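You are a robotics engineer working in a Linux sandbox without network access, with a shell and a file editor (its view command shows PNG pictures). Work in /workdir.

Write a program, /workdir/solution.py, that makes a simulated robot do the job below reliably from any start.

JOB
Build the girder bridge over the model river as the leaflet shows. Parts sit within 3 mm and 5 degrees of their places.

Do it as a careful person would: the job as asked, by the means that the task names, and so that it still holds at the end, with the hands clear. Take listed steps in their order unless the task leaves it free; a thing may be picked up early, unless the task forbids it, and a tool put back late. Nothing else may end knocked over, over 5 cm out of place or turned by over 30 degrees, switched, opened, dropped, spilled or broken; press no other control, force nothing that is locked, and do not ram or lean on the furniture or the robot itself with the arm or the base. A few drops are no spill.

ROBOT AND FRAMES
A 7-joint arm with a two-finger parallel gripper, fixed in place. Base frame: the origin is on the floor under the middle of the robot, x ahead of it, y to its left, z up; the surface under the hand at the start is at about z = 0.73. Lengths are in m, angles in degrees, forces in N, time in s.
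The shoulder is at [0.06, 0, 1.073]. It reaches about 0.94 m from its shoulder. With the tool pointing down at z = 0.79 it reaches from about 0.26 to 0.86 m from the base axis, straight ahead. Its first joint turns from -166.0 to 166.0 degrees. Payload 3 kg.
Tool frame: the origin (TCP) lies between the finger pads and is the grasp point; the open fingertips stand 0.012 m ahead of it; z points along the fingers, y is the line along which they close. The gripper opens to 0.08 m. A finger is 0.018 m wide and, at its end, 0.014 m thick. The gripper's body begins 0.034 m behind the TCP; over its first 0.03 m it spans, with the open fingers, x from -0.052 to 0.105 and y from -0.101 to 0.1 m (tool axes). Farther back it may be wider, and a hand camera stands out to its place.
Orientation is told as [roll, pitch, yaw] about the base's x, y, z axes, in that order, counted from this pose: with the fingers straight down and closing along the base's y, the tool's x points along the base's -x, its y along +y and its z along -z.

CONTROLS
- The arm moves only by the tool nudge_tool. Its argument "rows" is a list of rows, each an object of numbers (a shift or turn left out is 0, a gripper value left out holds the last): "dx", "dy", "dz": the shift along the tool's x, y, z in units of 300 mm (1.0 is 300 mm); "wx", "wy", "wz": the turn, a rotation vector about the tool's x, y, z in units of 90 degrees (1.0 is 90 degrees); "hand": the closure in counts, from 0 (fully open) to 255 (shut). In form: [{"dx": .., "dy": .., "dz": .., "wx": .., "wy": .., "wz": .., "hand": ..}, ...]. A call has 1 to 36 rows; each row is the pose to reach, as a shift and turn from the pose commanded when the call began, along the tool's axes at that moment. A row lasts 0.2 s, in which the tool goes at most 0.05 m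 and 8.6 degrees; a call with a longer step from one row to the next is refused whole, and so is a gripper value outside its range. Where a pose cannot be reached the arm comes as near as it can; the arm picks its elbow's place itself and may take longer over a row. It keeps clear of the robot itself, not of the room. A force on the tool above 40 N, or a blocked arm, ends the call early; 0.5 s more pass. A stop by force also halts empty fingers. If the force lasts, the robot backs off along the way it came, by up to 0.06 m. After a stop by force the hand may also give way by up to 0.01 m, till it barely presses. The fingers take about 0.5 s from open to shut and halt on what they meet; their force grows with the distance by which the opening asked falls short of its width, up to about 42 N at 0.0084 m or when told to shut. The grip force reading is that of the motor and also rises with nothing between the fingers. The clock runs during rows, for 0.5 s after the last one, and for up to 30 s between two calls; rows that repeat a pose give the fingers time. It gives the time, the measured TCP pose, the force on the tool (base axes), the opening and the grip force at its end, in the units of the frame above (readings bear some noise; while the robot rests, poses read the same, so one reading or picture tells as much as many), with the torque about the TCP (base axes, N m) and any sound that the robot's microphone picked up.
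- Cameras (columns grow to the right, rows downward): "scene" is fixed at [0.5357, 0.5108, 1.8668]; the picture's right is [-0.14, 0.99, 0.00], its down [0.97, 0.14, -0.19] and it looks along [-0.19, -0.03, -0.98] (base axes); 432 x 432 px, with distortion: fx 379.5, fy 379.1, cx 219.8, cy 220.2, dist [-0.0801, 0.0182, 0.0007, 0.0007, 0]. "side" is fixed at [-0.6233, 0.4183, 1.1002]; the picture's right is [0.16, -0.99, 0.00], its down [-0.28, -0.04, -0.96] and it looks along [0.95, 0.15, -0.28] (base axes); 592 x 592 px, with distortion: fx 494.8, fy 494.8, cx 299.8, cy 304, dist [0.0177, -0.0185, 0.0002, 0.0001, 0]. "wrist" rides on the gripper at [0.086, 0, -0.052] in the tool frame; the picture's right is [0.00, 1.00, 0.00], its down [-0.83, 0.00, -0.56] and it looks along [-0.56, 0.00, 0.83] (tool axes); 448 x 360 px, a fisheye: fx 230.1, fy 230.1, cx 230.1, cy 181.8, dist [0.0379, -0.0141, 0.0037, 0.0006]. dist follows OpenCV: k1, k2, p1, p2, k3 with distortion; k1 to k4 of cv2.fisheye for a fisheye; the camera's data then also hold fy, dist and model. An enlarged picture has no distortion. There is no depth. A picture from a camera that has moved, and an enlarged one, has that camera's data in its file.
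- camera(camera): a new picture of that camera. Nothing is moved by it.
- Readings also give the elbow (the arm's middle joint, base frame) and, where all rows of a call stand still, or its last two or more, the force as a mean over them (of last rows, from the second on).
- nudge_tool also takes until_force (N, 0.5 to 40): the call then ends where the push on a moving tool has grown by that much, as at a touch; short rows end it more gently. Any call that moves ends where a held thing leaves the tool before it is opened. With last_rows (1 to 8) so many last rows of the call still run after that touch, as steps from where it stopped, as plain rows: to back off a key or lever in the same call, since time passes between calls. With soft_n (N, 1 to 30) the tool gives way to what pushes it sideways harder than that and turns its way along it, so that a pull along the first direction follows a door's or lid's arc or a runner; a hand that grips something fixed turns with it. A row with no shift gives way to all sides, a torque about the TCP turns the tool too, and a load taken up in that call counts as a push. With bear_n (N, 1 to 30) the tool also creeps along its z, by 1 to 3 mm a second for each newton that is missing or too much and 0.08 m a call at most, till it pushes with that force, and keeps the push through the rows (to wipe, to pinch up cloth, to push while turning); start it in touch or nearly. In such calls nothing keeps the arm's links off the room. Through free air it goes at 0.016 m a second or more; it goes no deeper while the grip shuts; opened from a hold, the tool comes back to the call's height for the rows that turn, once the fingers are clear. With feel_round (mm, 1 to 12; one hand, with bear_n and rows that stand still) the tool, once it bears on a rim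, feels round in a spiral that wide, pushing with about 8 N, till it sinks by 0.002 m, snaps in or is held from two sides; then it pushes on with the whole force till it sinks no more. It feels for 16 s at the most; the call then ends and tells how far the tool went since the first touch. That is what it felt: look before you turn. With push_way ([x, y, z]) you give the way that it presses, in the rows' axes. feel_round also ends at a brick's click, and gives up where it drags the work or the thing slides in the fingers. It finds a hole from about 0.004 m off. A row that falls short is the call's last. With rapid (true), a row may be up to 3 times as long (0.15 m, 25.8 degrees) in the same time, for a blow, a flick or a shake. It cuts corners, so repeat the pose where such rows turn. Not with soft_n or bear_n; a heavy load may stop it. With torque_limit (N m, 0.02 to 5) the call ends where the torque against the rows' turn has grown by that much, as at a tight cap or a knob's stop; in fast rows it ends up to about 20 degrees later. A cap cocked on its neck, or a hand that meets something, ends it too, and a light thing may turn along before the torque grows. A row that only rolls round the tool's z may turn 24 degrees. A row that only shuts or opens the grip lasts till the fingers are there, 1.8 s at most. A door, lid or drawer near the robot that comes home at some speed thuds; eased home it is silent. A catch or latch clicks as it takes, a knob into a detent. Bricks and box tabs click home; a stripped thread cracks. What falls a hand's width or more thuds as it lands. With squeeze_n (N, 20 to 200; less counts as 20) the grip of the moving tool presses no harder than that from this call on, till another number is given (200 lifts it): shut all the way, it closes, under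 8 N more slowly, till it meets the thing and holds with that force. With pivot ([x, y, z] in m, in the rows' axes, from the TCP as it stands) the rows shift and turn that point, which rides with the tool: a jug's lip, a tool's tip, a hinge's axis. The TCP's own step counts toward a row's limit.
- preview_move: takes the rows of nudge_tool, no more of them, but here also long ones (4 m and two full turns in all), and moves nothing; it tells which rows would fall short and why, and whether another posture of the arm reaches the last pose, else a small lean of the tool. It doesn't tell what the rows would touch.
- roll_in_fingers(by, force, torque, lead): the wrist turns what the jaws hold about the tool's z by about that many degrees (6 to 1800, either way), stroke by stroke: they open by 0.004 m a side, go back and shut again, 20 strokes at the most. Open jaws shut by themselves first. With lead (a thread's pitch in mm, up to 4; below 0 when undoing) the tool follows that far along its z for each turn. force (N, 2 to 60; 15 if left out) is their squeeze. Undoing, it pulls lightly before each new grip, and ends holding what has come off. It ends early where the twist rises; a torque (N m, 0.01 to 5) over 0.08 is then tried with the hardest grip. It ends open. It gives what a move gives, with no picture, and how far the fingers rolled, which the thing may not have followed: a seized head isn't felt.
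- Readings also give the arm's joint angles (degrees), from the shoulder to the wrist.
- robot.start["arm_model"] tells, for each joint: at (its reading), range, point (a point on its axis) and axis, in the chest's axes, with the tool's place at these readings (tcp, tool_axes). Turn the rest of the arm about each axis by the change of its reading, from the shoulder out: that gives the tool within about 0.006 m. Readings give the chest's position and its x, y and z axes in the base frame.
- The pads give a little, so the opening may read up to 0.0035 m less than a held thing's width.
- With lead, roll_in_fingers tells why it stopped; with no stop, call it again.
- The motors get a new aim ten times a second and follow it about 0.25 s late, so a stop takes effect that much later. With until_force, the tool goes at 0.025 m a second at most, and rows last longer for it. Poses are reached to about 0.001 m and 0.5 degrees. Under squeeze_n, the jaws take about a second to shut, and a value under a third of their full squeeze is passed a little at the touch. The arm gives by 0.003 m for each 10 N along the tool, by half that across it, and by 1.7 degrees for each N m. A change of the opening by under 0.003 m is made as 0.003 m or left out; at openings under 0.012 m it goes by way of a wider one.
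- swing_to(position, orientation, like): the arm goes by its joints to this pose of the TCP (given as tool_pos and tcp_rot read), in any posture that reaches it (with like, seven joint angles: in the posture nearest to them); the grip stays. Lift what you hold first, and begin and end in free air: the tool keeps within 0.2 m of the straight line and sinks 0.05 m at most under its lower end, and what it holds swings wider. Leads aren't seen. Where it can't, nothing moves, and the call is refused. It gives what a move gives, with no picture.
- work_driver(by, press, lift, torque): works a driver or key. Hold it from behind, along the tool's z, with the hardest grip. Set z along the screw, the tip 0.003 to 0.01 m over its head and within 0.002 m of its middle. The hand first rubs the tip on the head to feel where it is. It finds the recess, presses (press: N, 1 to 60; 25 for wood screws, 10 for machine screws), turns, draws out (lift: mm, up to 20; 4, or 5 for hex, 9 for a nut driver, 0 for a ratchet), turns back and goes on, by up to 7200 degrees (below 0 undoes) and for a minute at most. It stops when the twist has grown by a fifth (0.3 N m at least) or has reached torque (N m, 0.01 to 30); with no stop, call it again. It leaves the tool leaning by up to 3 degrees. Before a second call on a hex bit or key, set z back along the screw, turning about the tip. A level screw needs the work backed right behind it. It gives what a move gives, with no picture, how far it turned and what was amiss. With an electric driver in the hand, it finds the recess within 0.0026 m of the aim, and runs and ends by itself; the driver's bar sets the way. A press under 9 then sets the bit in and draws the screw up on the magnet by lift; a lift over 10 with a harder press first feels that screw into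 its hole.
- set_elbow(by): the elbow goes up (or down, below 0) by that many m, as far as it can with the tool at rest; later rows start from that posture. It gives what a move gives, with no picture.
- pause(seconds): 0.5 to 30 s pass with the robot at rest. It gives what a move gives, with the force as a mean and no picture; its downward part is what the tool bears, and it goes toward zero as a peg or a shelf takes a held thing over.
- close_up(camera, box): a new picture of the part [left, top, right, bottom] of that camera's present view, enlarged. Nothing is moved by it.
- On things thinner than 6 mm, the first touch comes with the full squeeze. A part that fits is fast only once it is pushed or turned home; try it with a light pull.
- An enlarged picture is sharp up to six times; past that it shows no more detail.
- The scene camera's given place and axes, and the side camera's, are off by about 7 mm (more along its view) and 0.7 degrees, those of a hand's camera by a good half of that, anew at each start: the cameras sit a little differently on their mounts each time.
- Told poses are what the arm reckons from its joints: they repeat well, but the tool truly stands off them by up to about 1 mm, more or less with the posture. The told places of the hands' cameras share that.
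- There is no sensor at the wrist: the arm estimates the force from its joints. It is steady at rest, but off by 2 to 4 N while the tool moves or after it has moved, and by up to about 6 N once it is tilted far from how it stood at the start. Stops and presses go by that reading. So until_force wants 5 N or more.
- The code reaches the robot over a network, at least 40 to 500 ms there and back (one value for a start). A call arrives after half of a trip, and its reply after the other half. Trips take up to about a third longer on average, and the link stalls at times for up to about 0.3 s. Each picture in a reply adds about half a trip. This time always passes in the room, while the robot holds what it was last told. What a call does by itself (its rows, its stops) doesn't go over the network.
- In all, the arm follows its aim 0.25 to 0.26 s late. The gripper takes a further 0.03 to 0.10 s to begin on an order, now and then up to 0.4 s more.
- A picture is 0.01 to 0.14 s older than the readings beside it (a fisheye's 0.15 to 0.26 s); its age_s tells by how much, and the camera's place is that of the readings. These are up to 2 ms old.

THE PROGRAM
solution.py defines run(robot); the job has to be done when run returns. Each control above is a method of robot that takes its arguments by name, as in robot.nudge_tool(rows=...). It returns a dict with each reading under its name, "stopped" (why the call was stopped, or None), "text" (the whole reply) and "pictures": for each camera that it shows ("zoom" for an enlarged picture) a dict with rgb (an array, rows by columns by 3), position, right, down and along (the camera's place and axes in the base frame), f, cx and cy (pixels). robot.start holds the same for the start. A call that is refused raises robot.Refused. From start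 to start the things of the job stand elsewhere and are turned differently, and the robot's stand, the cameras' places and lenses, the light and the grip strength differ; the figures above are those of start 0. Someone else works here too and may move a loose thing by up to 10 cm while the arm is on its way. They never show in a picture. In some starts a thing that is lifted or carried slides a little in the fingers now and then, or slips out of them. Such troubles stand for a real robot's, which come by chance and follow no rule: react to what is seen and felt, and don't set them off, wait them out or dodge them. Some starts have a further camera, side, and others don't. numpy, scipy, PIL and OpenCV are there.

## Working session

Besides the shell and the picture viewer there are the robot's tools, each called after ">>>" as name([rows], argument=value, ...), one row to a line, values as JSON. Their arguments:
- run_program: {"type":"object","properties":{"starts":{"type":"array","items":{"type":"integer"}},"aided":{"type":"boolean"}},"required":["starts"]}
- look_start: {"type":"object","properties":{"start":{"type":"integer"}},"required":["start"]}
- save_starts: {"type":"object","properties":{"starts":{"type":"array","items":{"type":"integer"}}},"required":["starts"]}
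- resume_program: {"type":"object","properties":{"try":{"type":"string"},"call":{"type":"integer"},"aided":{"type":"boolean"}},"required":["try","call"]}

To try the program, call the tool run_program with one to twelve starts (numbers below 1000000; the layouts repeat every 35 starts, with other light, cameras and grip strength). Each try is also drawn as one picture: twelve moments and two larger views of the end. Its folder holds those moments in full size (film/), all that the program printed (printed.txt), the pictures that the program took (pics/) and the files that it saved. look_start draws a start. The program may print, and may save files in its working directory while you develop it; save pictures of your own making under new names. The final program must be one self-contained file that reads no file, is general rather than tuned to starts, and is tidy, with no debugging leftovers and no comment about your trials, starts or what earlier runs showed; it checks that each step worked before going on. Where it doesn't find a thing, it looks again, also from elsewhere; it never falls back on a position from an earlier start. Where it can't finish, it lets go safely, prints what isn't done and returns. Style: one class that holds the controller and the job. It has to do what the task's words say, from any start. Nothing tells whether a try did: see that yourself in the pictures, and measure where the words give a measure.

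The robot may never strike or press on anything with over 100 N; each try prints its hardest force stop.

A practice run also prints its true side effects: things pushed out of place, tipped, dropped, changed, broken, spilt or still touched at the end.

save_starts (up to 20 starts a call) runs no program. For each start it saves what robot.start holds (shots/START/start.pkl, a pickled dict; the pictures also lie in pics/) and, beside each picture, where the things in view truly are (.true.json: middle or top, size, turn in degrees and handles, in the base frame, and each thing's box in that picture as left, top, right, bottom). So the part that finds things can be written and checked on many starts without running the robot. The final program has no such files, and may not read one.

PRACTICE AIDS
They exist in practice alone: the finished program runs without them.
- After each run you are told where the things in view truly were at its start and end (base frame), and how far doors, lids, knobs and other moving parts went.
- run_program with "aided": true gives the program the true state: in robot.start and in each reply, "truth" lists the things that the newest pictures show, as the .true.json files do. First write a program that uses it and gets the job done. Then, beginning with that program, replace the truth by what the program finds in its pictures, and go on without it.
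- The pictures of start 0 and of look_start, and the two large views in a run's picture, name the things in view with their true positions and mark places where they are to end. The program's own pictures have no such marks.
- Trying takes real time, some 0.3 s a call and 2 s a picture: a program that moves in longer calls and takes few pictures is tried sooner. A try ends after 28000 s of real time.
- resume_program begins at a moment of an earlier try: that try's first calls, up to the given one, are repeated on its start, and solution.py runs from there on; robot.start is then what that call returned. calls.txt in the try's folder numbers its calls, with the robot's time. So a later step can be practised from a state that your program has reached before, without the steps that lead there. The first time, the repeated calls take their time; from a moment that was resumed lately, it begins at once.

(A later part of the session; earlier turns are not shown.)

View /workdir/tmp/a.png

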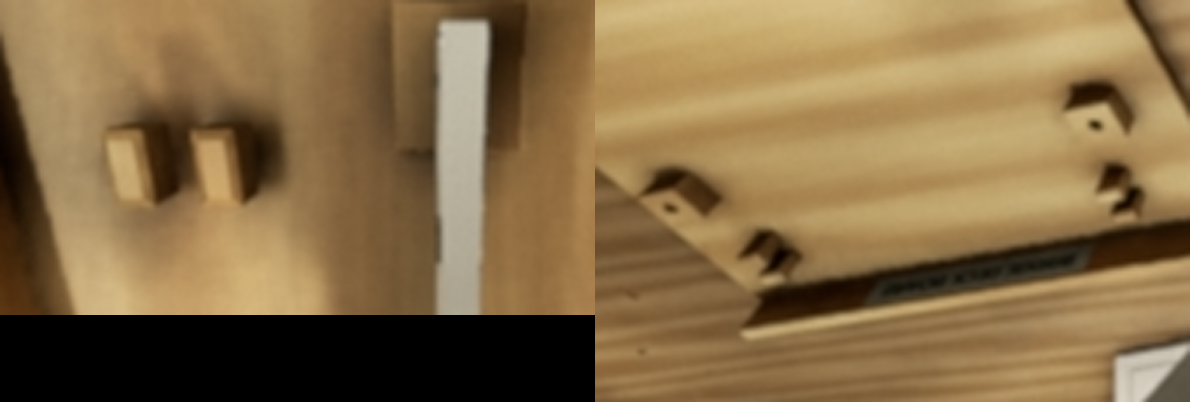

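```bash
cd /workdir && wc -l src/*.py && cat src/a_head.py src/b_shapes.py src/c_vision.py
```

```text
   76 src/a_head.py
  149 src/b_shapes.py
  264 src/c_vision.py
  146 src/d_plan.py
  484 src/e_main.py
 1119 total
"""Builds the girder bridge: piers, caps, girders, cross beams, track and railings.

Every thing is known by its shape. The wrist camera finds it by fitting the shape's
edges to pictures; the same shapes keep the hand clear of what stands around.
Lengths are in mm and angles in degrees, except where the robot is spoken to.
"""
from functools import cache
from itertools import product
from types import SimpleNamespace as Record

import cv2
import numpy as np
from scipy.spatial.transform import Rotation

TABLE = 730.0
SHOULDER = np.array([60.0, 0.0, 1073.0])
X, Y, Z = np.eye(3)


# ---------------------------------------------------------------- poses

def frame(place=(0, 0, 0), axes=np.eye(3)):
    pose = np.eye(4)
    pose[:3, :3], pose[:3, 3] = axes, place
    return pose


def shift(x=0.0, y=0.0, z=0.0):
    return frame((x, y, z))


def turn(axis, degrees=1.0):
    vector = np.multiply(axis, degrees, dtype=float)
    return frame(axes=Rotation.from_rotvec(vector, degrees=True).as_matrix())


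def inv(pose):
    return np.linalg.inv(pose)


def apply(pose, points):
    return points @ pose[:3, :3].T + pose[:3, 3]


def step_of(pose):
    """The shift and the rotation vector that make up a pose."""
    return np.r_[pose[:3, 3], Rotation.from_matrix(pose[:3, :3]).as_rotvec(degrees=True)]


def pose_of(step):
    return frame(step[:3]) @ turn(step[3:])


def gap(first, second):
    """The distance and the angle between two poses."""
    step = step_of(inv(first) @ second)
    return np.linalg.norm(step[:3]), np.linalg.norm(step[3:])


def heading(vector):
    return np.degrees(np.arctan2(vector[1], vector[0]))


def levelled(pose):
    """The level pose on the table with the same place and heading."""
    return shift(*pose[:2, 3], TABLE) @ turn(Z, heading(pose[:, 0]))


def wrap(degrees):
    return (degrees + 180) % 360 - 180


def unit(vectors):
    return vectors / (np.linalg.norm(vectors, axis=-1, keepdims=True) + 1e-12)


# ---------------------------------------------------------------- shapes

def block(x, y, z, chamfer=0.0, skin=True):
    """A box. A single number spans both sides; the chamfer is on top, or below if negative."""
    spans = [(-s, s) if np.isscalar(s) else s for s in (x, y, z)]
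    low, high = np.array(spans, float).T
    return Record(low=low, high=high, chamfer=chamfer, skin=skin)


def mirrored(*blocks):
    """The blocks with their mirror images in x and y."""
    found = {}
    for b, sx, sy in product(blocks, (1, -1), (1, -1)):
        ends = np.sort([b.low * (sx, sy, 1), b.high * (sx, sy, 1)], axis=0)
        found[tuple(ends.flat)] = block(*ends.T, b.chamfer, b.skin)
    return list(found.values())


def planes_of(b):
    """Rows (n, d) such that n.p <= d inside the block."""
    up, end = (1, b.high[2]) if b.chamfer >= 0 else (-1, -b.low[2])
    rows = [np.r_[s * axis, max(s * axis @ b.low, s * axis @ b.high)]
            for axis, s in product((X, Y, Z), (1, -1))]
    rows += [(row + (0, 0, up, end - abs(b.chamfer))) / 2 ** 0.5 for row in rows[:4]]
    return np.array(rows)


def edges_of(b):
    cut = abs(b.chamfer)
    levels = [(b.low[2], 0), (b.high[2], 0)]
    if b.chamfer > 0:
        levels[1:] = [(b.high[2] - cut, 0), (b.high[2], cut)]
    elif b.chamfer < 0:
        levels[:1] = [(b.low[2], cut), (b.low[2] + cut, 0)]
    rings = []
    for z, inset in levels:
        (x0, y0), (x1, y1) = b.low[:2] + inset, b.high[:2] - inset
        rings.append(np.array([(x0, y0, z), (x1, y0, z), (x1, y1, z), (x0, y1, z)]))
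    edges = [pair for ring in rings for pair in zip(ring, np.roll(ring, 1, axis=0))]
    return edges + [pair for lower, upper in zip(rings, rings[1:]) for pair in zip(lower, upper)]


def inside(planes, points):
    return (points @ planes[..., :3].transpose(0, 2, 1) <= planes[:, None, :, 3]).all(2).any(0)


def make_solid(blocks):
    """A union of blocks, as far as it hides other things or stands in the way."""
    lows, highs = np.array([b.low for b in blocks]), np.array([b.high for b in blocks])
    low, high = lows.min(0), highs.max(0)
    return Record(lows=lows, highs=highs, low=low, high=high, middle=(low + high) / 2,
                  corners=np.array(list(product(*zip(low, high)))),
                  planes=np.array([planes_of(b) for b in blocks]))


def edge_points(blocks, planes, spacing, holes):
    """Points on the creases of a union of blocks and on the rims of its holes, with their directions."""
    points, ways = [], []
    for start, end in (edge for b in blocks for edge in edges_of(b)):
        length = np.linalg.norm(end - start)
        count = int(np.ceil(length / spacing)) if length > 3 else 0
        points += [start + (end - start) * (k + 0.5) / count for k in range(count)]
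        ways += [(end - start) / length] * count
    points, first = np.unique(np.round(points, 3), axis=0, return_index=True)
    ways = np.array(ways)[first]
    across = unit(np.cross(ways, (0.3, 0.5, 0.7)))
    filled = sum(inside(planes, points + 0.2 * (np.cos(a) * across + np.sin(a) * np.cross(ways, across)))
                 for a in np.arange(24) * np.pi / 12)
    crease = (abs(filled - 12) > 1) & (filled < 23)
    points, ways = list(points[crease]), list(ways[crease])
    for (x, z, radius), side, angle in product(holes, (1, -1), np.arange(12) * np.pi / 6):
        points.append((side * x + radius * np.cos(angle), radius * np.sin(angle), z))
        ways.append((-np.sin(angle), np.cos(angle), 0))
    return np.array(points), np.array(ways)


def skin_points(blocks, planes, spacing):
    """Points on the bare faces of the blocks that carry the thing's colour, with their normals."""
    points, normals = [], []
    for b, axis, side in product([b for b in blocks if b.skin], range(3), (0, 1)):
        counts = np.ceil((b.high - b.low) / spacing).astype(int)
        for share in product(*[[side] if k == axis else (np.arange(n) + 0.5) / n for k, n in enumerate(counts)]):
            points.append(b.low + (b.high - b.low) * share)
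            normals.append(np.eye(3)[axis] * (2 * side - 1))
    points, normals = np.array(points), np.array(normals)
    bare = ~inside(planes, points + 0.2 * normals)
    return points[bare], normals[bare]


def make_shape(name, blocks, tint, spacing=3.0, holes=()):
    """A solid that can also be recognised: by its edges and by its tint."""
    shape = make_solid(blocks)
    shape.name, shape.tint = name, tint
    shape.points, shape.ways = edge_points(blocks, shape.planes, spacing, holes)
    shape.skin, shape.normals = skin_points(blocks, shape.planes, 4 * spacing)
    return shape


def assembly(things):
    """One shape for the edges of several (shape, pose) pairs that stand square to each other."""
    whole = Record(name='bridge', middle=np.zeros(3), low=np.full(3, -200), high=np.full(3, 200))
    whole.points = np.vstack([apply(pose, shape.points) for shape, pose in things])
    whole.ways = np.vstack([shape.ways @ pose[:3, :3].T for shape, pose in things])
    whole.planes = np.vstack([shape.planes * (1, 1, 1, -1) @ inv(pose) * (1, 1, 1, -1) for shape, pose in things])
    return whole


# A tint holds the ranges of log(red / green), log(blue / green) and log(green), less those of wood.
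GREEN = (-1.0, -0.25), (-1.5, 0.0), (-1.5, 1.5)
RED = (0.4, 2.0), (-0.2, 0.4), (-2.0, 0.5)
BLUE = (-0.6, -0.26), (0.36, 0.9), (-1.8, 0.2)
GREY = (-0.28, -0.11), (0.18, 0.45), (-0.6, 2.0)
CREAM = (-0.2, -0.09), (0.0, 0.2), (-0.4, 2.0)
WOOD = (-0.08, 0.15), (-0.25, 0.12), (-1.0, 1.0)
DARK = (-0.1, 0.3), (-0.1, 0.35), (-3.0, -0.6)

# Each part lies along its x, is gripped across its y and has its lowest point at z = 0.
BASE = make_shape('base', mirrored(
    block((60, 145), 65, (0, 15)), block(60, 65, (0, 15), skin=False),
    block((63.5, 68.5), 45.5, (15, 24), 1.8, False), block((101.5, 106.5), 45.5, (15, 24), 1.8, False),
    block((63.5, 106.5), (40.5, 45.5), (15, 24), 1.8, False)), GREEN, 6)
PIER = make_shape('pier', mirrored(
    block(40, 16, (0, 46)), block((10.2, 15.8), 2.8, (46, 55), skin=False)), GREY)
CAP = make_shape('cap', mirrored(
    block(45, 19, (0, 10)), block((22.5, 26.5), 14, (10, 17), 1.3), block((33.5, 37.5), 14, (10, 17), 1.3)),
    CREAM, holes=[(13, 10, 3.4)])
GIRDER = make_shape('girder', mirrored(
    block(115, 3, (6, 30)), block((104.5, 114), 3, (0, 6), -2), block(25.5, 3, (30, 38), 1.4),
    block((38.5, 89.5), 3, (30, 38), 1.4), block((102.5, 115), 3, (30, 38), 1.4)), RED)
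BEAM = make_shape('cross beam', mirrored(
    block(26.5, 6, (0, 5)), block(36, 6, (5, 14)), block((33.5, 36), 6, (0, 5)),
    block((29.5, 36), 6, (14, 20), 1.3), block((36, 52), 6, (0, 20))), BLUE, holes=[(45, 20, 2.8)])
TRACK = make_shape('track', mirrored(
    block(115, 29, (5, 9), skin=False), block((102.5, 111.5), 22, (0, 5), -2, False),
    block(115, (16, 18), (12, 17.5), skin=False),
    *[block((x - 4.5, x + 4.5), 27, (9, 12)) for x in range(0, 109, 18)]), DARK, 6)
RAILING = make_shape('railing', mirrored(
    block((94, 98), 2, (0, 10)), block(102, 3, (10, 16)), block(102, 2.5, (34, 38)), block(22, 2.5, (16, 34)),
    block((22, 98), 1.2, (24, 26.4)), *[block((x - 2, x + 2), 2, (16, 34)) for x in (48, 74, 100)]), GREY)
BOARD = make_shape('board', [
    block(125, 155, (0, 8)), block(121, (149, 155), (8, 26)),
    *[block((x - 10, x + 10), (66, 82), (8, 19)) for x in (-96, 96)],
    *[block((x - 5, x + 5), (y - 3, y + 3), (8, 22)) for x in (-85, 85) for y in (109.5, 122.5)]], WOOD, 8)
LEAFLET = make_shape('leaflet', [block(210, (0, 297), (-2, 0))], GREY, 12)
LEAFLET_LEAN = shift(z=8) @ turn(X, 60)
WALL = make_solid([block(2000, (0, 500), (0, 2000))])
TABLE_TOP = make_solid([block(2000, 2000, (-500, 0))])


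# ---------------------------------------------------------------- seeing

OPPONENT = np.array([[0.33, 0.34, 0.33], [1.2, -1.2, 0], [0.5, 0.5, -1.0]], np.float32)


def camera_of(picture):
    axes = Rotation.from_matrix(np.array([picture[k] for k in ('right', 'down', 'along')]).T).as_matrix()
    return frame(np.multiply(picture['position'], 1000), axes)


def make_view(picture, mount=np.eye(4)):
    """A pinhole picture with its camera (corrected by 'mount'), its colour slopes and its tints."""
    told = camera_of(picture)
    rgb = picture['rgb'].astype(np.float32)
    fine, soft = (cv2.GaussianBlur(rgb, (0, 0), sigma) for sigma in (0.7, 2.0))
    red, green, blue = np.log(fine + 8).transpose(2, 0, 1)
    tints = np.dstack([red - green, blue - green, green])
    wood = tints[(red - green > 0.05) & (red - green < 0.5) & (blue - green < -0.22)]
    tints -= np.median(wood, axis=0) if len(wood) > 2000 else (0.18, -0.36, 4.8)
    return Record(told=told, camera=told @ mount, f=picture['f'], centre=np.array([picture['cx'], picture['cy']]),
                  size=len(rgb), light=soft + 14, tints=tints, hand=[], maps={},
                  du=cv2.Sobel(fine, -1, 1, 0) / 8, dv=cv2.Sobel(fine, -1, 0, 1) / 8)


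def project(view, points):
    """Pixels and depths of points given in the base frame."""
    local = (points - view.camera[:3, 3]) @ view.camera[:3, :3]
    depth = np.maximum(local[..., 2], 1.0)
    return local[..., :2] / depth[..., None] * view.f + view.centre, depth


def sample(image, pixels):
    grid = pixels.reshape(len(pixels), -1, 2).astype(np.float32)
    values = cv2.remap(image, grid, None, cv2.INTER_LINEAR, borderMode=cv2.BORDER_CONSTANT)
    return values.reshape(pixels.shape[:-1] + image.shape[2:])


def hidden(points, eye, things):
    """Which points lie behind one of the things, (shape, pose) pairs, as seen from the eye."""
    covered = np.zeros(len(points), bool)
    for shape, pose in things:
        local, source = apply(inv(pose), points), apply(inv(pose), eye)
        rays = unit(local - source)
        to_middle = shape.middle - source
        aside = np.linalg.norm(np.cross(rays, to_middle), axis=1)
        near = np.flatnonzero(~covered & (aside < np.linalg.norm(shape.high - shape.middle)))
        normals, bounds = shape.planes[..., :3].reshape(-1, 3), shape.planes[..., 3].ravel() - 0.08
        rate = normals @ (source - local[near]).T + 1e-9
        reach = ((bounds[:, None] - normals @ local[near].T) / rate).reshape(len(shape.planes), 10, -1)
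        entering = rate.reshape(reach.shape) < 0
        enter, leave = np.where(entering, reach, 0).max(1), np.where(entering, 1, reach).min(1)
        covered[near] = (enter < leave).any(0)
    return covered


def in_sight(view, points, things):
    pixels, depth = project(view, points)
    seen = (depth > 20) & (pixels > 3).all(1) & (pixels < view.size - 4).all(1)
    seen[seen] = ~hidden(points[seen], view.camera[:3, 3], things + view.hand)
    return seen


def likeness(tints, tint):
    """1 where the colour lies in the tint's range, fading to 0 outside it."""
    low, high = np.array(tint, np.float32).T
    outside = np.maximum(np.maximum(low - tints, tints - high), 0)
    return np.exp(-(outside ** 2).sum(-1) / 0.05 ** 2)


def evidence(contrast):
    return contrast ** 2 / (contrast ** 2 + 0.05 ** 2)


def find_edges(view, pixels, normals, spread):
    """Looks along the normals for edges; gives the likely offset to one, and the belief in it."""
    pitch = 0.5 if spread < 3 else 1.0
    count = int((2.5 * spread + 1) / pitch) + 1
    offsets = np.arange(-count, count + 1) * pitch
    lines = pixels[:, None] + offsets[:, None] * normals[:, None]
    du, dv, light = (sample(image, lines) for image in (view.du, view.dv, view.light))
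    nu, nv = normals.T[..., None, None].astype(np.float32)
    across, along = du * nu + dv * nv, dv * nu - du * nv
    height = np.linalg.norm(across @ OPPONENT.T, axis=2)
    before, here, after = height[:, :-2], height[:, 1:-1], height[:, 2:]
    peak = (here > before) & (here >= after)
    place = offsets[1:-1] + peak * pitch * 0.5 * (before - after) / np.minimum(before + after - 2 * here, -1e-6)
    contrast = [np.linalg.norm(slope / (light + 1) @ OPPONENT.T, axis=2)[:, 1:-1] for slope in (across, along)]
    weight = peak * evidence(np.maximum(contrast[0] - contrast[1], 0)) * np.exp(-0.5 * (place / spread) ** 2)
    total = weight.sum(1)
    return (weight ** 2 * place).sum(1) / ((weight ** 2).sum(1) + 1e-9), np.minimum(total, weight.max(1))


def visible_edges(view, shape, pose, others):
    points, ways = apply(pose, shape.points), shape.ways @ pose[:3, :3].T
    sideways = np.linalg.norm(np.cross(ways, unit(points - view.camera[:3, 3])), axis=1) > 0.2
    return np.flatnonzero(sideways & in_sight(view, points, [(shape, pose), *others]))


def edge_equations(view, points, ways, about, spread):
    """Pixel offsets of edge points, their weights, and how they change with a step of the
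    thing (along the axes of the pose 'about') and with a step of the camera."""
    pixels, depth = project(view, points)
    normals = unit((project(view, points + 0.1 * ways)[0] - pixels) @ [[0, 1], [-1, 0]])
    width = np.clip(spread * view.f / np.median(depth), 1.0, 14.0)
    offsets, belief = find_edges(view, pixels, normals, width)
    lean = -((pixels - view.centre) * normals).sum(1, keepdims=True)
    slope = np.hstack([view.f * normals, lean]) / depth[:, None] @ view.camera[:3, :3].T
    rates = []
    for pose in (about, view.camera):
        twist = np.radians(np.cross(points - pose[:3, 3], slope))
        rates.append(np.hstack([slope @ pose[:3, :3], twist @ pose[:3, :3]]))
    return offsets, belief, width, np.hstack([rates[0], -rates[1]])


def fit(shape, pose, views, doubt, spread=3.0, axes=None, others=(), start=None, mount_doubt=None):
    """Moves a shape from 'start' until its edges lie on those of the pictures.

    'pose' is where it is expected and 'doubt' by how much that may be off (three shifts and
    three turns along 'axes', the base's if left out). 'spread' is how far off the start may
    be. With 'mount_doubt', the camera's place on the hand is corrected in the same fit.
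    """
    about = frame(apply(pose, shape.middle)) if axes is None else axes
    mount = inv(views[0].told) @ views[0].camera
    stiffness = np.r_[doubt, mount_doubt if mount_doubt else [1e-6] * 6] ** -2.0
    state = np.zeros(12)
    if start is not None:
        state[:6] = step_of(inv(about) @ start @ inv(pose) @ about)
    spreads = np.r_[np.geomspace(spread, 0.3, max(2, int(2.5 * np.log2(spread / 0.3)))), 0.3, 0.3]
    for turn_number, spread in enumerate(spreads):
        moved = about @ pose_of(state[:6])
        now = moved @ inv(about) @ pose
        if turn_number in (0, len(spreads) // 2):
            chosen = [visible_edges(view, shape, now, others) for view in views]
        matrix, vector, beliefs = np.diag(stiffness), -stiffness * state, [np.zeros(1)]
        for view, index in zip(views, chosen):
            if mount_doubt:
                view.camera = view.told @ mount @ pose_of(state[6:])
            if len(index):
                offsets, belief, width, rates = edge_equations(
                    view, apply(now, shape.points[index]), shape.ways[index] @ now[:3, :3].T,
                    frame(moved[:3, 3], about[:3, :3]), spread)
                weights = belief * min(1, 80 / len(index)) / (0.25 + 0.15 * width ** 2)
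                matrix += rates.T * weights @ rates
                vector += rates.T @ (weights * offsets)
                beliefs.append(belief)
        state += np.linalg.solve(matrix, vector)
    beliefs = np.concatenate(beliefs)
    return Record(shape=shape, pose=about @ pose_of(state[:6]) @ inv(about) @ pose, match=beliefs.mean(),
                  count=len(beliefs), strain=stiffness[:6] @ state[:6] ** 2, mount=mount @ pose_of(state[6:]))


def top_and_ring(shape, pose):
    """Points on the coloured faces that look up, and points in a ring just around them."""
    top = shape.skin[shape.normals @ pose[2, :3] > 0.4]
    up = (abs(pose[2, :3]) / (shape.high - shape.low)).argmax()
    shares = np.array([s for s in product(np.linspace(-1, 1, 5), repeat=3) if s[up] == 0 and max(np.abs(s)) == 1])
    ring = shape.middle + shares * (shape.high - shape.middle + 6)
    ring[:, up] = top[:, up].mean() if len(top) else 0
    return apply(pose, top), apply(pose, ring)


def colour_match(view, shape, pose, others=()):
    """How well the shape's tint shows on it and not around it."""
    means = []
    for points in top_and_ring(shape, pose):
        points = points[in_sight(view, points, [(shape, pose), *others])]
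        means.append(likeness(sample(view.tints, project(view, points)[0]), shape.tint).mean() if len(points) else 0)
    return means[0] - 0.6 * means[1]


def resting(shape, up, height):
    """The pose in which a shape lies on a level top with its axis 'up' upward, its middle over the origin."""
    axis = np.cross(up, Z)
    tipped = turn(axis, 90) if axis.any() else turn(X, 0 if up[2] > 0 else 180)
    corners = apply(tipped, shape.corners)
    return shift(*-corners.mean(0)[:2], height - corners[:, 2].min()) @ tipped


def plan_maps(view, grid, level):
    """The picture laid out on a level grid: edge evidence in eight directions, and the tints."""
    key = (level, grid.shape, *grid[0, 0], *grid[1, 1])
    if key not in view.maps:
        fine = cv2.resize(grid, None, fx=2, fy=2)
        pixels = project(view, np.dstack([fine, np.full(fine.shape[:2], level)]))[0].astype(np.float32)
        du, dv = (sample(slope / view.light @ OPPONENT.T, pixels) for slope in (view.du, view.dv))
        uu, uv, vv = ((a * b).sum(2) for a, b in ((du, du), (du, dv), (dv, dv)))
        east, north = (np.gradient(pixels, axis=k) for k in (1, 0))
        edges = []
        for angle in np.arange(8, dtype=np.float32) * np.pi / 8:
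            u, v = unit(np.cos(angle) * east + np.sin(angle) * north).transpose(2, 0, 1)
            along = u * u * uu + 2 * u * v * uv + v * v * vv
            contrast = np.maximum(np.sqrt(abs(uu + vv - along)) - np.sqrt(abs(along)), 0)
            edges.append(cv2.GaussianBlur(cv2.dilate(evidence(contrast), None), (0, 0), 1.0)[::2, ::2].copy())
        view.maps[key] = edges, sample(view.tints, pixels[::2, ::2])
    return view.maps[key]


def sweep(view, shape, rest, centre, reach, cell, count):
    """Tries a resting shape at every place and heading around a centre; gives the likeliest poses."""
    points, ways = apply(rest, shape.points), shape.ways @ rest[:3, :3].T
    seen = ~hidden(points, np.array([0, 0, TABLE + 500]), [(shape, rest)]) & (abs(ways[:, 2]) < 0.1)
    choose = np.random.default_rng(0).permutation
    index = choose(np.flatnonzero(seen))[:80]
    top, ring = top_and_ring(shape, rest)
    top = choose(top)[:24]
    points, angles = np.vstack([points[index], top, ring]), heading(ways[index].T)
    weights = np.r_[[1 / len(index)] * len(index), [0.8 / max(len(top), 1)] * len(top), [-0.4 / len(ring)] * len(ring)]
    levels = np.round(points[:, 2] / (5 * cell)) * 5 * cell
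    radius = np.linalg.norm(points[:, :2], axis=1).max()
    margin, size = 50 * int(np.ceil(radius / cell / 50 + 0.02)), 2 * int(reach / cell) + 1
    line = (np.arange(size + 2 * margin) - size // 2 - margin) * float(cell)
    grid = np.stack(np.meshgrid(centre[0] + line, centre[1] + line), axis=2)
    layers = {}
    for level in set(levels):
        edges, tints = plan_maps(view, grid, level)
        layers[level] = edges + [likeness(tints, shape.tint)]
    best, best_yaw = np.zeros((2, size, size), np.float32)
    for yaw in np.arange(0, 180 if abs(rest[2, 2]) > 0.99 and not shape.middle[1] else 360, 140 * cell / radius / 1.2):
        cells = np.round(apply(turn(Z, yaw), points)[:, :2] / cell).astype(int) + margin
        kinds = np.r_[np.round((angles + yaw) / 22.5).astype(int) % 8, [8] * (len(top) + len(ring))]
        total = np.zeros((size, size), np.float32)
        for (i, j), level, kind, weight in zip(cells, levels, kinds, weights):
            cv2.scaleAdd(layers[level][kind][j:j + size, i:i + size], weight, total, total)
        best_yaw[total > best] = yaw
        np.maximum(best, total, out=best)
    poses = []
    for _ in range(count):
        j, i = np.unravel_index(best.argmax(), best.shape)
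        if best[j, i] > 0.6:
            poses.append(shift(*grid[j + margin, i + margin]) @ turn(Z, best_yaw[j, i]) @ rest)
        cv2.circle(best, (int(i), int(j)), 5, 0, -1)
    return poses


def detect(view, shape, rests, centre, reach, cell=2.5, count=4, doubt=(10, 10, 4, 5, 5, 10), others=()):
    """Fits of the shape in a picture, each with a score, the best first."""
    found = []
    for pose in (p for rest in rests for p in sweep(view, shape, rest, centre, reach, cell, count)):
        result = max((fit(shape, pose, [view], doubt, k * cell, others=others) for k in (0.6, 1.6)),
                     key=lambda r: r.match)
        result.score = result.match * colour_match(view, shape, result.pose, others)
        found.append(result)
    return sorted(found, key=lambda r: -r.score)


def find_wall(view, board, side):
    """Where a wall meets the table beside a board (side: +1 or -1 along its x), or None."""
    best, wall = 0.6, None
    distances, along = np.arange(130, 600, 2.0), np.arange(-250, 151, 20.0)
    points = np.stack(np.broadcast_arrays(along[None] * -side, distances[:, None], 0.0), axis=2).reshape(-1, 3)
    for angle in range(-20, 21):
        axes = board @ turn(Z, angle - 90 * side)
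        spots = apply(axes, points)
        seen = in_sight(view, spots, []).reshape(len(distances), -1)
        tints = sample(view.tints, project(view, spots)[0][None])[0]
        grey = ((tints[:, 0] < -0.06) & (tints[:, 1] > 0.12)).reshape(seen.shape) & seen
        for k in range(5, len(distances) - 40):
            beyond = grey[k:k + 40].sum() / (seen[k:k + 40].sum() + 30)
            step = (grey[k:k + 4].sum() - grey[k - 4:k].sum()) / (seen[k:k + 4].sum() + 5)
            if beyond > 0.8 and step > best:
                best, wall = step, axes @ shift(0, distances[k] - 1, 0)
    return wall
```

```bash
cd /workdir && cat src/d_plan.py
```

```text
# ---------------------------------------------------------------- the hand and its room

TOOL_DOWN = np.diag([-1.0, 1.0, -1.0])
CAMERA = np.array([86.0, 0.0, -52.0])
FINGERTIP, PAD_HALF = 12.0, 9.0


@cache
def make_hand(opening, with_camera=True):
    """The hand in the tool's frame, with the clearance that each of its blocks should keep."""
    inner = opening / 2
    fingers = mirrored(block(PAD_HALF, (inner, inner + 14), (-6.5, FINGERTIP)),
                       block(10.5, (inner + 1, inner + 20), (-15, -6.5)),
                       block(10.5, (inner + 3, inner + 27), (-34, -15)))
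    body = [block(21, 101, (-100, -34)), block((-54, -21), 30, (-86, -48))]
    if with_camera:
        body += [block((76, 113), 13, (-88, -52)), block((21, 80), 13, (-105, -70)),
                 block(50, 100, (-150, -100)), block(62, 62, (-270, -150))]
    hand = make_solid(fingers + body)
    hand.margins = np.array([0.7] * 2 + [2.0] * 4 + [7.0] * len(body))
    return hand


def boxes_of(things):
    """Centres, axes and half sizes of the blocks of (solid, pose) pairs."""
    return (np.vstack([apply(pose, (solid.lows + solid.highs) / 2) for solid, pose in things]),
            np.array([pose[:3, :3] for solid, pose in things for _ in solid.lows]),
            np.vstack([(solid.highs - solid.lows) / 2 for solid, _ in things]))


def clearance(boxes, obstacles, enough=40.0):
    """For each box, its distance from the nearest obstacle (at least); negative where they overlap."""
    offsets = np.einsum('bki,abk->abi', obstacles[1], boxes[0][:, None] - obstacles[0])
    rough = np.linalg.norm(np.maximum(abs(offsets) - obstacles[2], 0), axis=2)
    a, b = np.nonzero(rough - np.linalg.norm(boxes[2], axis=1)[:, None] < enough)
    axes = np.einsum('nki,nkj->nij', obstacles[1][b], boxes[1][a])
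    own = np.broadcast_to(np.eye(3), axes.shape)
    other = axes.transpose(0, 2, 1)
    crossed = np.cross(own[:, :, None], other[:, None]).reshape(-1, 9, 3)
    ways = np.concatenate([own, other, unit(crossed + 1e-6)], axis=1)
    apart = (abs(ways @ offsets[a, b, :, None]) - abs(ways) @ obstacles[2][b, :, None]
             - abs(ways @ axes) @ boxes[2][a, :, None]).max((1, 2), initial=-np.inf)
    nearest = np.full(len(boxes[0]), enough)
    np.minimum.at(nearest, a, apart)
    return nearest


def room(hand, tools, obstacles):
    """How much more than its margins the hand keeps from the obstacles at these poses."""
    spare = clearance(boxes_of([(hand, tool) for tool in tools]), obstacles)
    return (spare.reshape(len(tools), -1) - hand.margins).min()


def overlap(first, second):
    return -clearance(boxes_of([first]), boxes_of([second])).min()


def twist_of(tools):
    """The wrist's twist against the arm, for one tool pose or many."""
    axes = (tools[..., :3, :3] @ TOOL_DOWN).T
    yaw = heading((axes[0, 0] + axes[1, 1], axes[0, 1] - axes[1, 0]))
    return wrap(heading((tools[..., :3, 3] - SHOULDER).T) - yaw + 45).T - 45


def posture(tool):
    """Splits a tool pose into its place, the wrist's twist and the tool's lean."""
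    upright = tool_at(np.r_[tool[:3, 3], twist_of(tool), 0, 0, 0])
    return np.r_[tool[:3, 3], twist_of(tool), TOOL_DOWN @ step_of(inv(upright) @ tool)[3:]]


def tool_at(values):
    """The inverse of posture()."""
    yaw = heading(values[:3] - SHOULDER) - values[3]
    return frame(values[:3]) @ turn(Z, yaw) @ turn(values[4:]) @ frame(axes=TOOL_DOWN)


def strain(tools):
    """A cost for nearing the limits of the arm; infinite beyond them."""
    way = tools[..., :3, 2]
    flange = tools[..., :3, 3] - 210 * way - SHOULDER
    stretch = np.linalg.norm(flange - 88 * unit(np.cross(way, np.cross(Z, flange))), axis=-1)
    radius = np.linalg.norm(flange[..., :2], axis=-1)
    twist = abs(twist_of(tools) + 45)
    cost = np.maximum([(stretch - 685) / 12, (280 - radius) / 40, (twist - 110) / 25], 0).sum(0)
    return np.where((stretch > 710) | (radius < 170) | (twist > 150) | (way[..., 2] > -0.45), np.inf, cost)


def blend(start, end, least=1, most_shift=45.0, most_turn=8.0):
    """Poses from one tool pose to another, the wrist turning the way its joint allows."""
    first, last = posture(start), posture(end)
    count = least
    while True:
        poses = [tool_at(first + (last - first) * k / count) for k in range(count + 1)]
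        excess = np.max([np.divide(gap(a, b), (most_shift, most_turn)) for a, b in zip(poses, poses[1:])])
        if excess <= 1:
            return poses[1:]
        count = max(count + 1, int(count * excess))


def rows_of(start, poses):
    """The poses as rows for the arm, with turns that run on past a half turn."""
    rows, last = [], np.zeros(3)
    for pose in poses:
        place, vector = np.split(step_of(inv(start) @ pose), 2)
        last = min(vector, vector - 360 * unit(vector), key=lambda option: np.linalg.norm(option - last))
        rows.append(dict(zip(('dx', 'dy', 'dz', 'wx', 'wy', 'wz'), np.r_[place / 300, last / 90].tolist())))
    return rows


def raised(tool, height):
    """The tool pose that much higher, with the pads staying in their planes."""
    way = Z - tool[2, 1] * tool[:3, 1]
    return frame(way * height / way[2]) @ tool


def up_axis(pose):
    """The axis of a thing, with its sign, that points most nearly up."""
    k = abs(pose[2, :3]).argmax()
    return np.eye(3)[k] * np.sign(pose[2, k])


def grasps(shape, up):
    """Ways to grip a part that lies with 'up' upward: their costs, widths and tool poses in its frame."""
    closing = Y if up[2] else Z
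    favourite = 14 if shape is RAILING else 0
    leans = [(pitch, roll, turn(Y, pitch) @ turn(X, roll))
             for pitch in (0, 10, -10, 20, -20, *range(30, 61, 5), *range(-60, -29, 5)) for roll in (0, 5, -5, 10, -10)]
    options = []
    for way, offset in product((1, -1), range(-98, 99, 14)):
        if abs(offset) > shape.high[0] - PAD_HALF:
            continue
        along = np.cross(way * closing, -up)
        axes = frame(axes=np.array([along, way * closing, -up]).T)
        near = (shape.lows[:, 0] < offset * along[0] + PAD_HALF) & (shape.highs[:, 0] > offset * along[0] - PAD_HALF)
        lows, highs = shape.lows[near], shape.highs[near]
        low, high = (lows @ closing).min(), (highs @ closing).max()
        touched = (lows @ closing < low + 0.6) | (highs @ closing > high - 0.6)
        heights = np.r_[lows[touched] @ up, highs[touched] @ up]
        depth = 5.2 if shape is TRACK and up[2] else min(np.ptp(heights) - 1.5, 20)
        for (pitch, roll, lean), short in product(leans, np.arange(0, min(depth - 2.9, 8), 2.5)):
            drop = FINGERTIP * lean[2, 2] + PAD_HALF * abs(lean[2, 0])
            place = offset * along + closing * (low + high) / 2 + up * (heights.max() - depth + short + drop)
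            cost = (abs(offset - favourite) / 35 + max(pitch, -1.4 * pitch) / (2 * min(depth, 15))
                    + 6 * short / depth + abs(roll) / 4)
            options.append((cost, high - low, frame(place) @ axes @ lean))
    return map(np.array, zip(*options))
```

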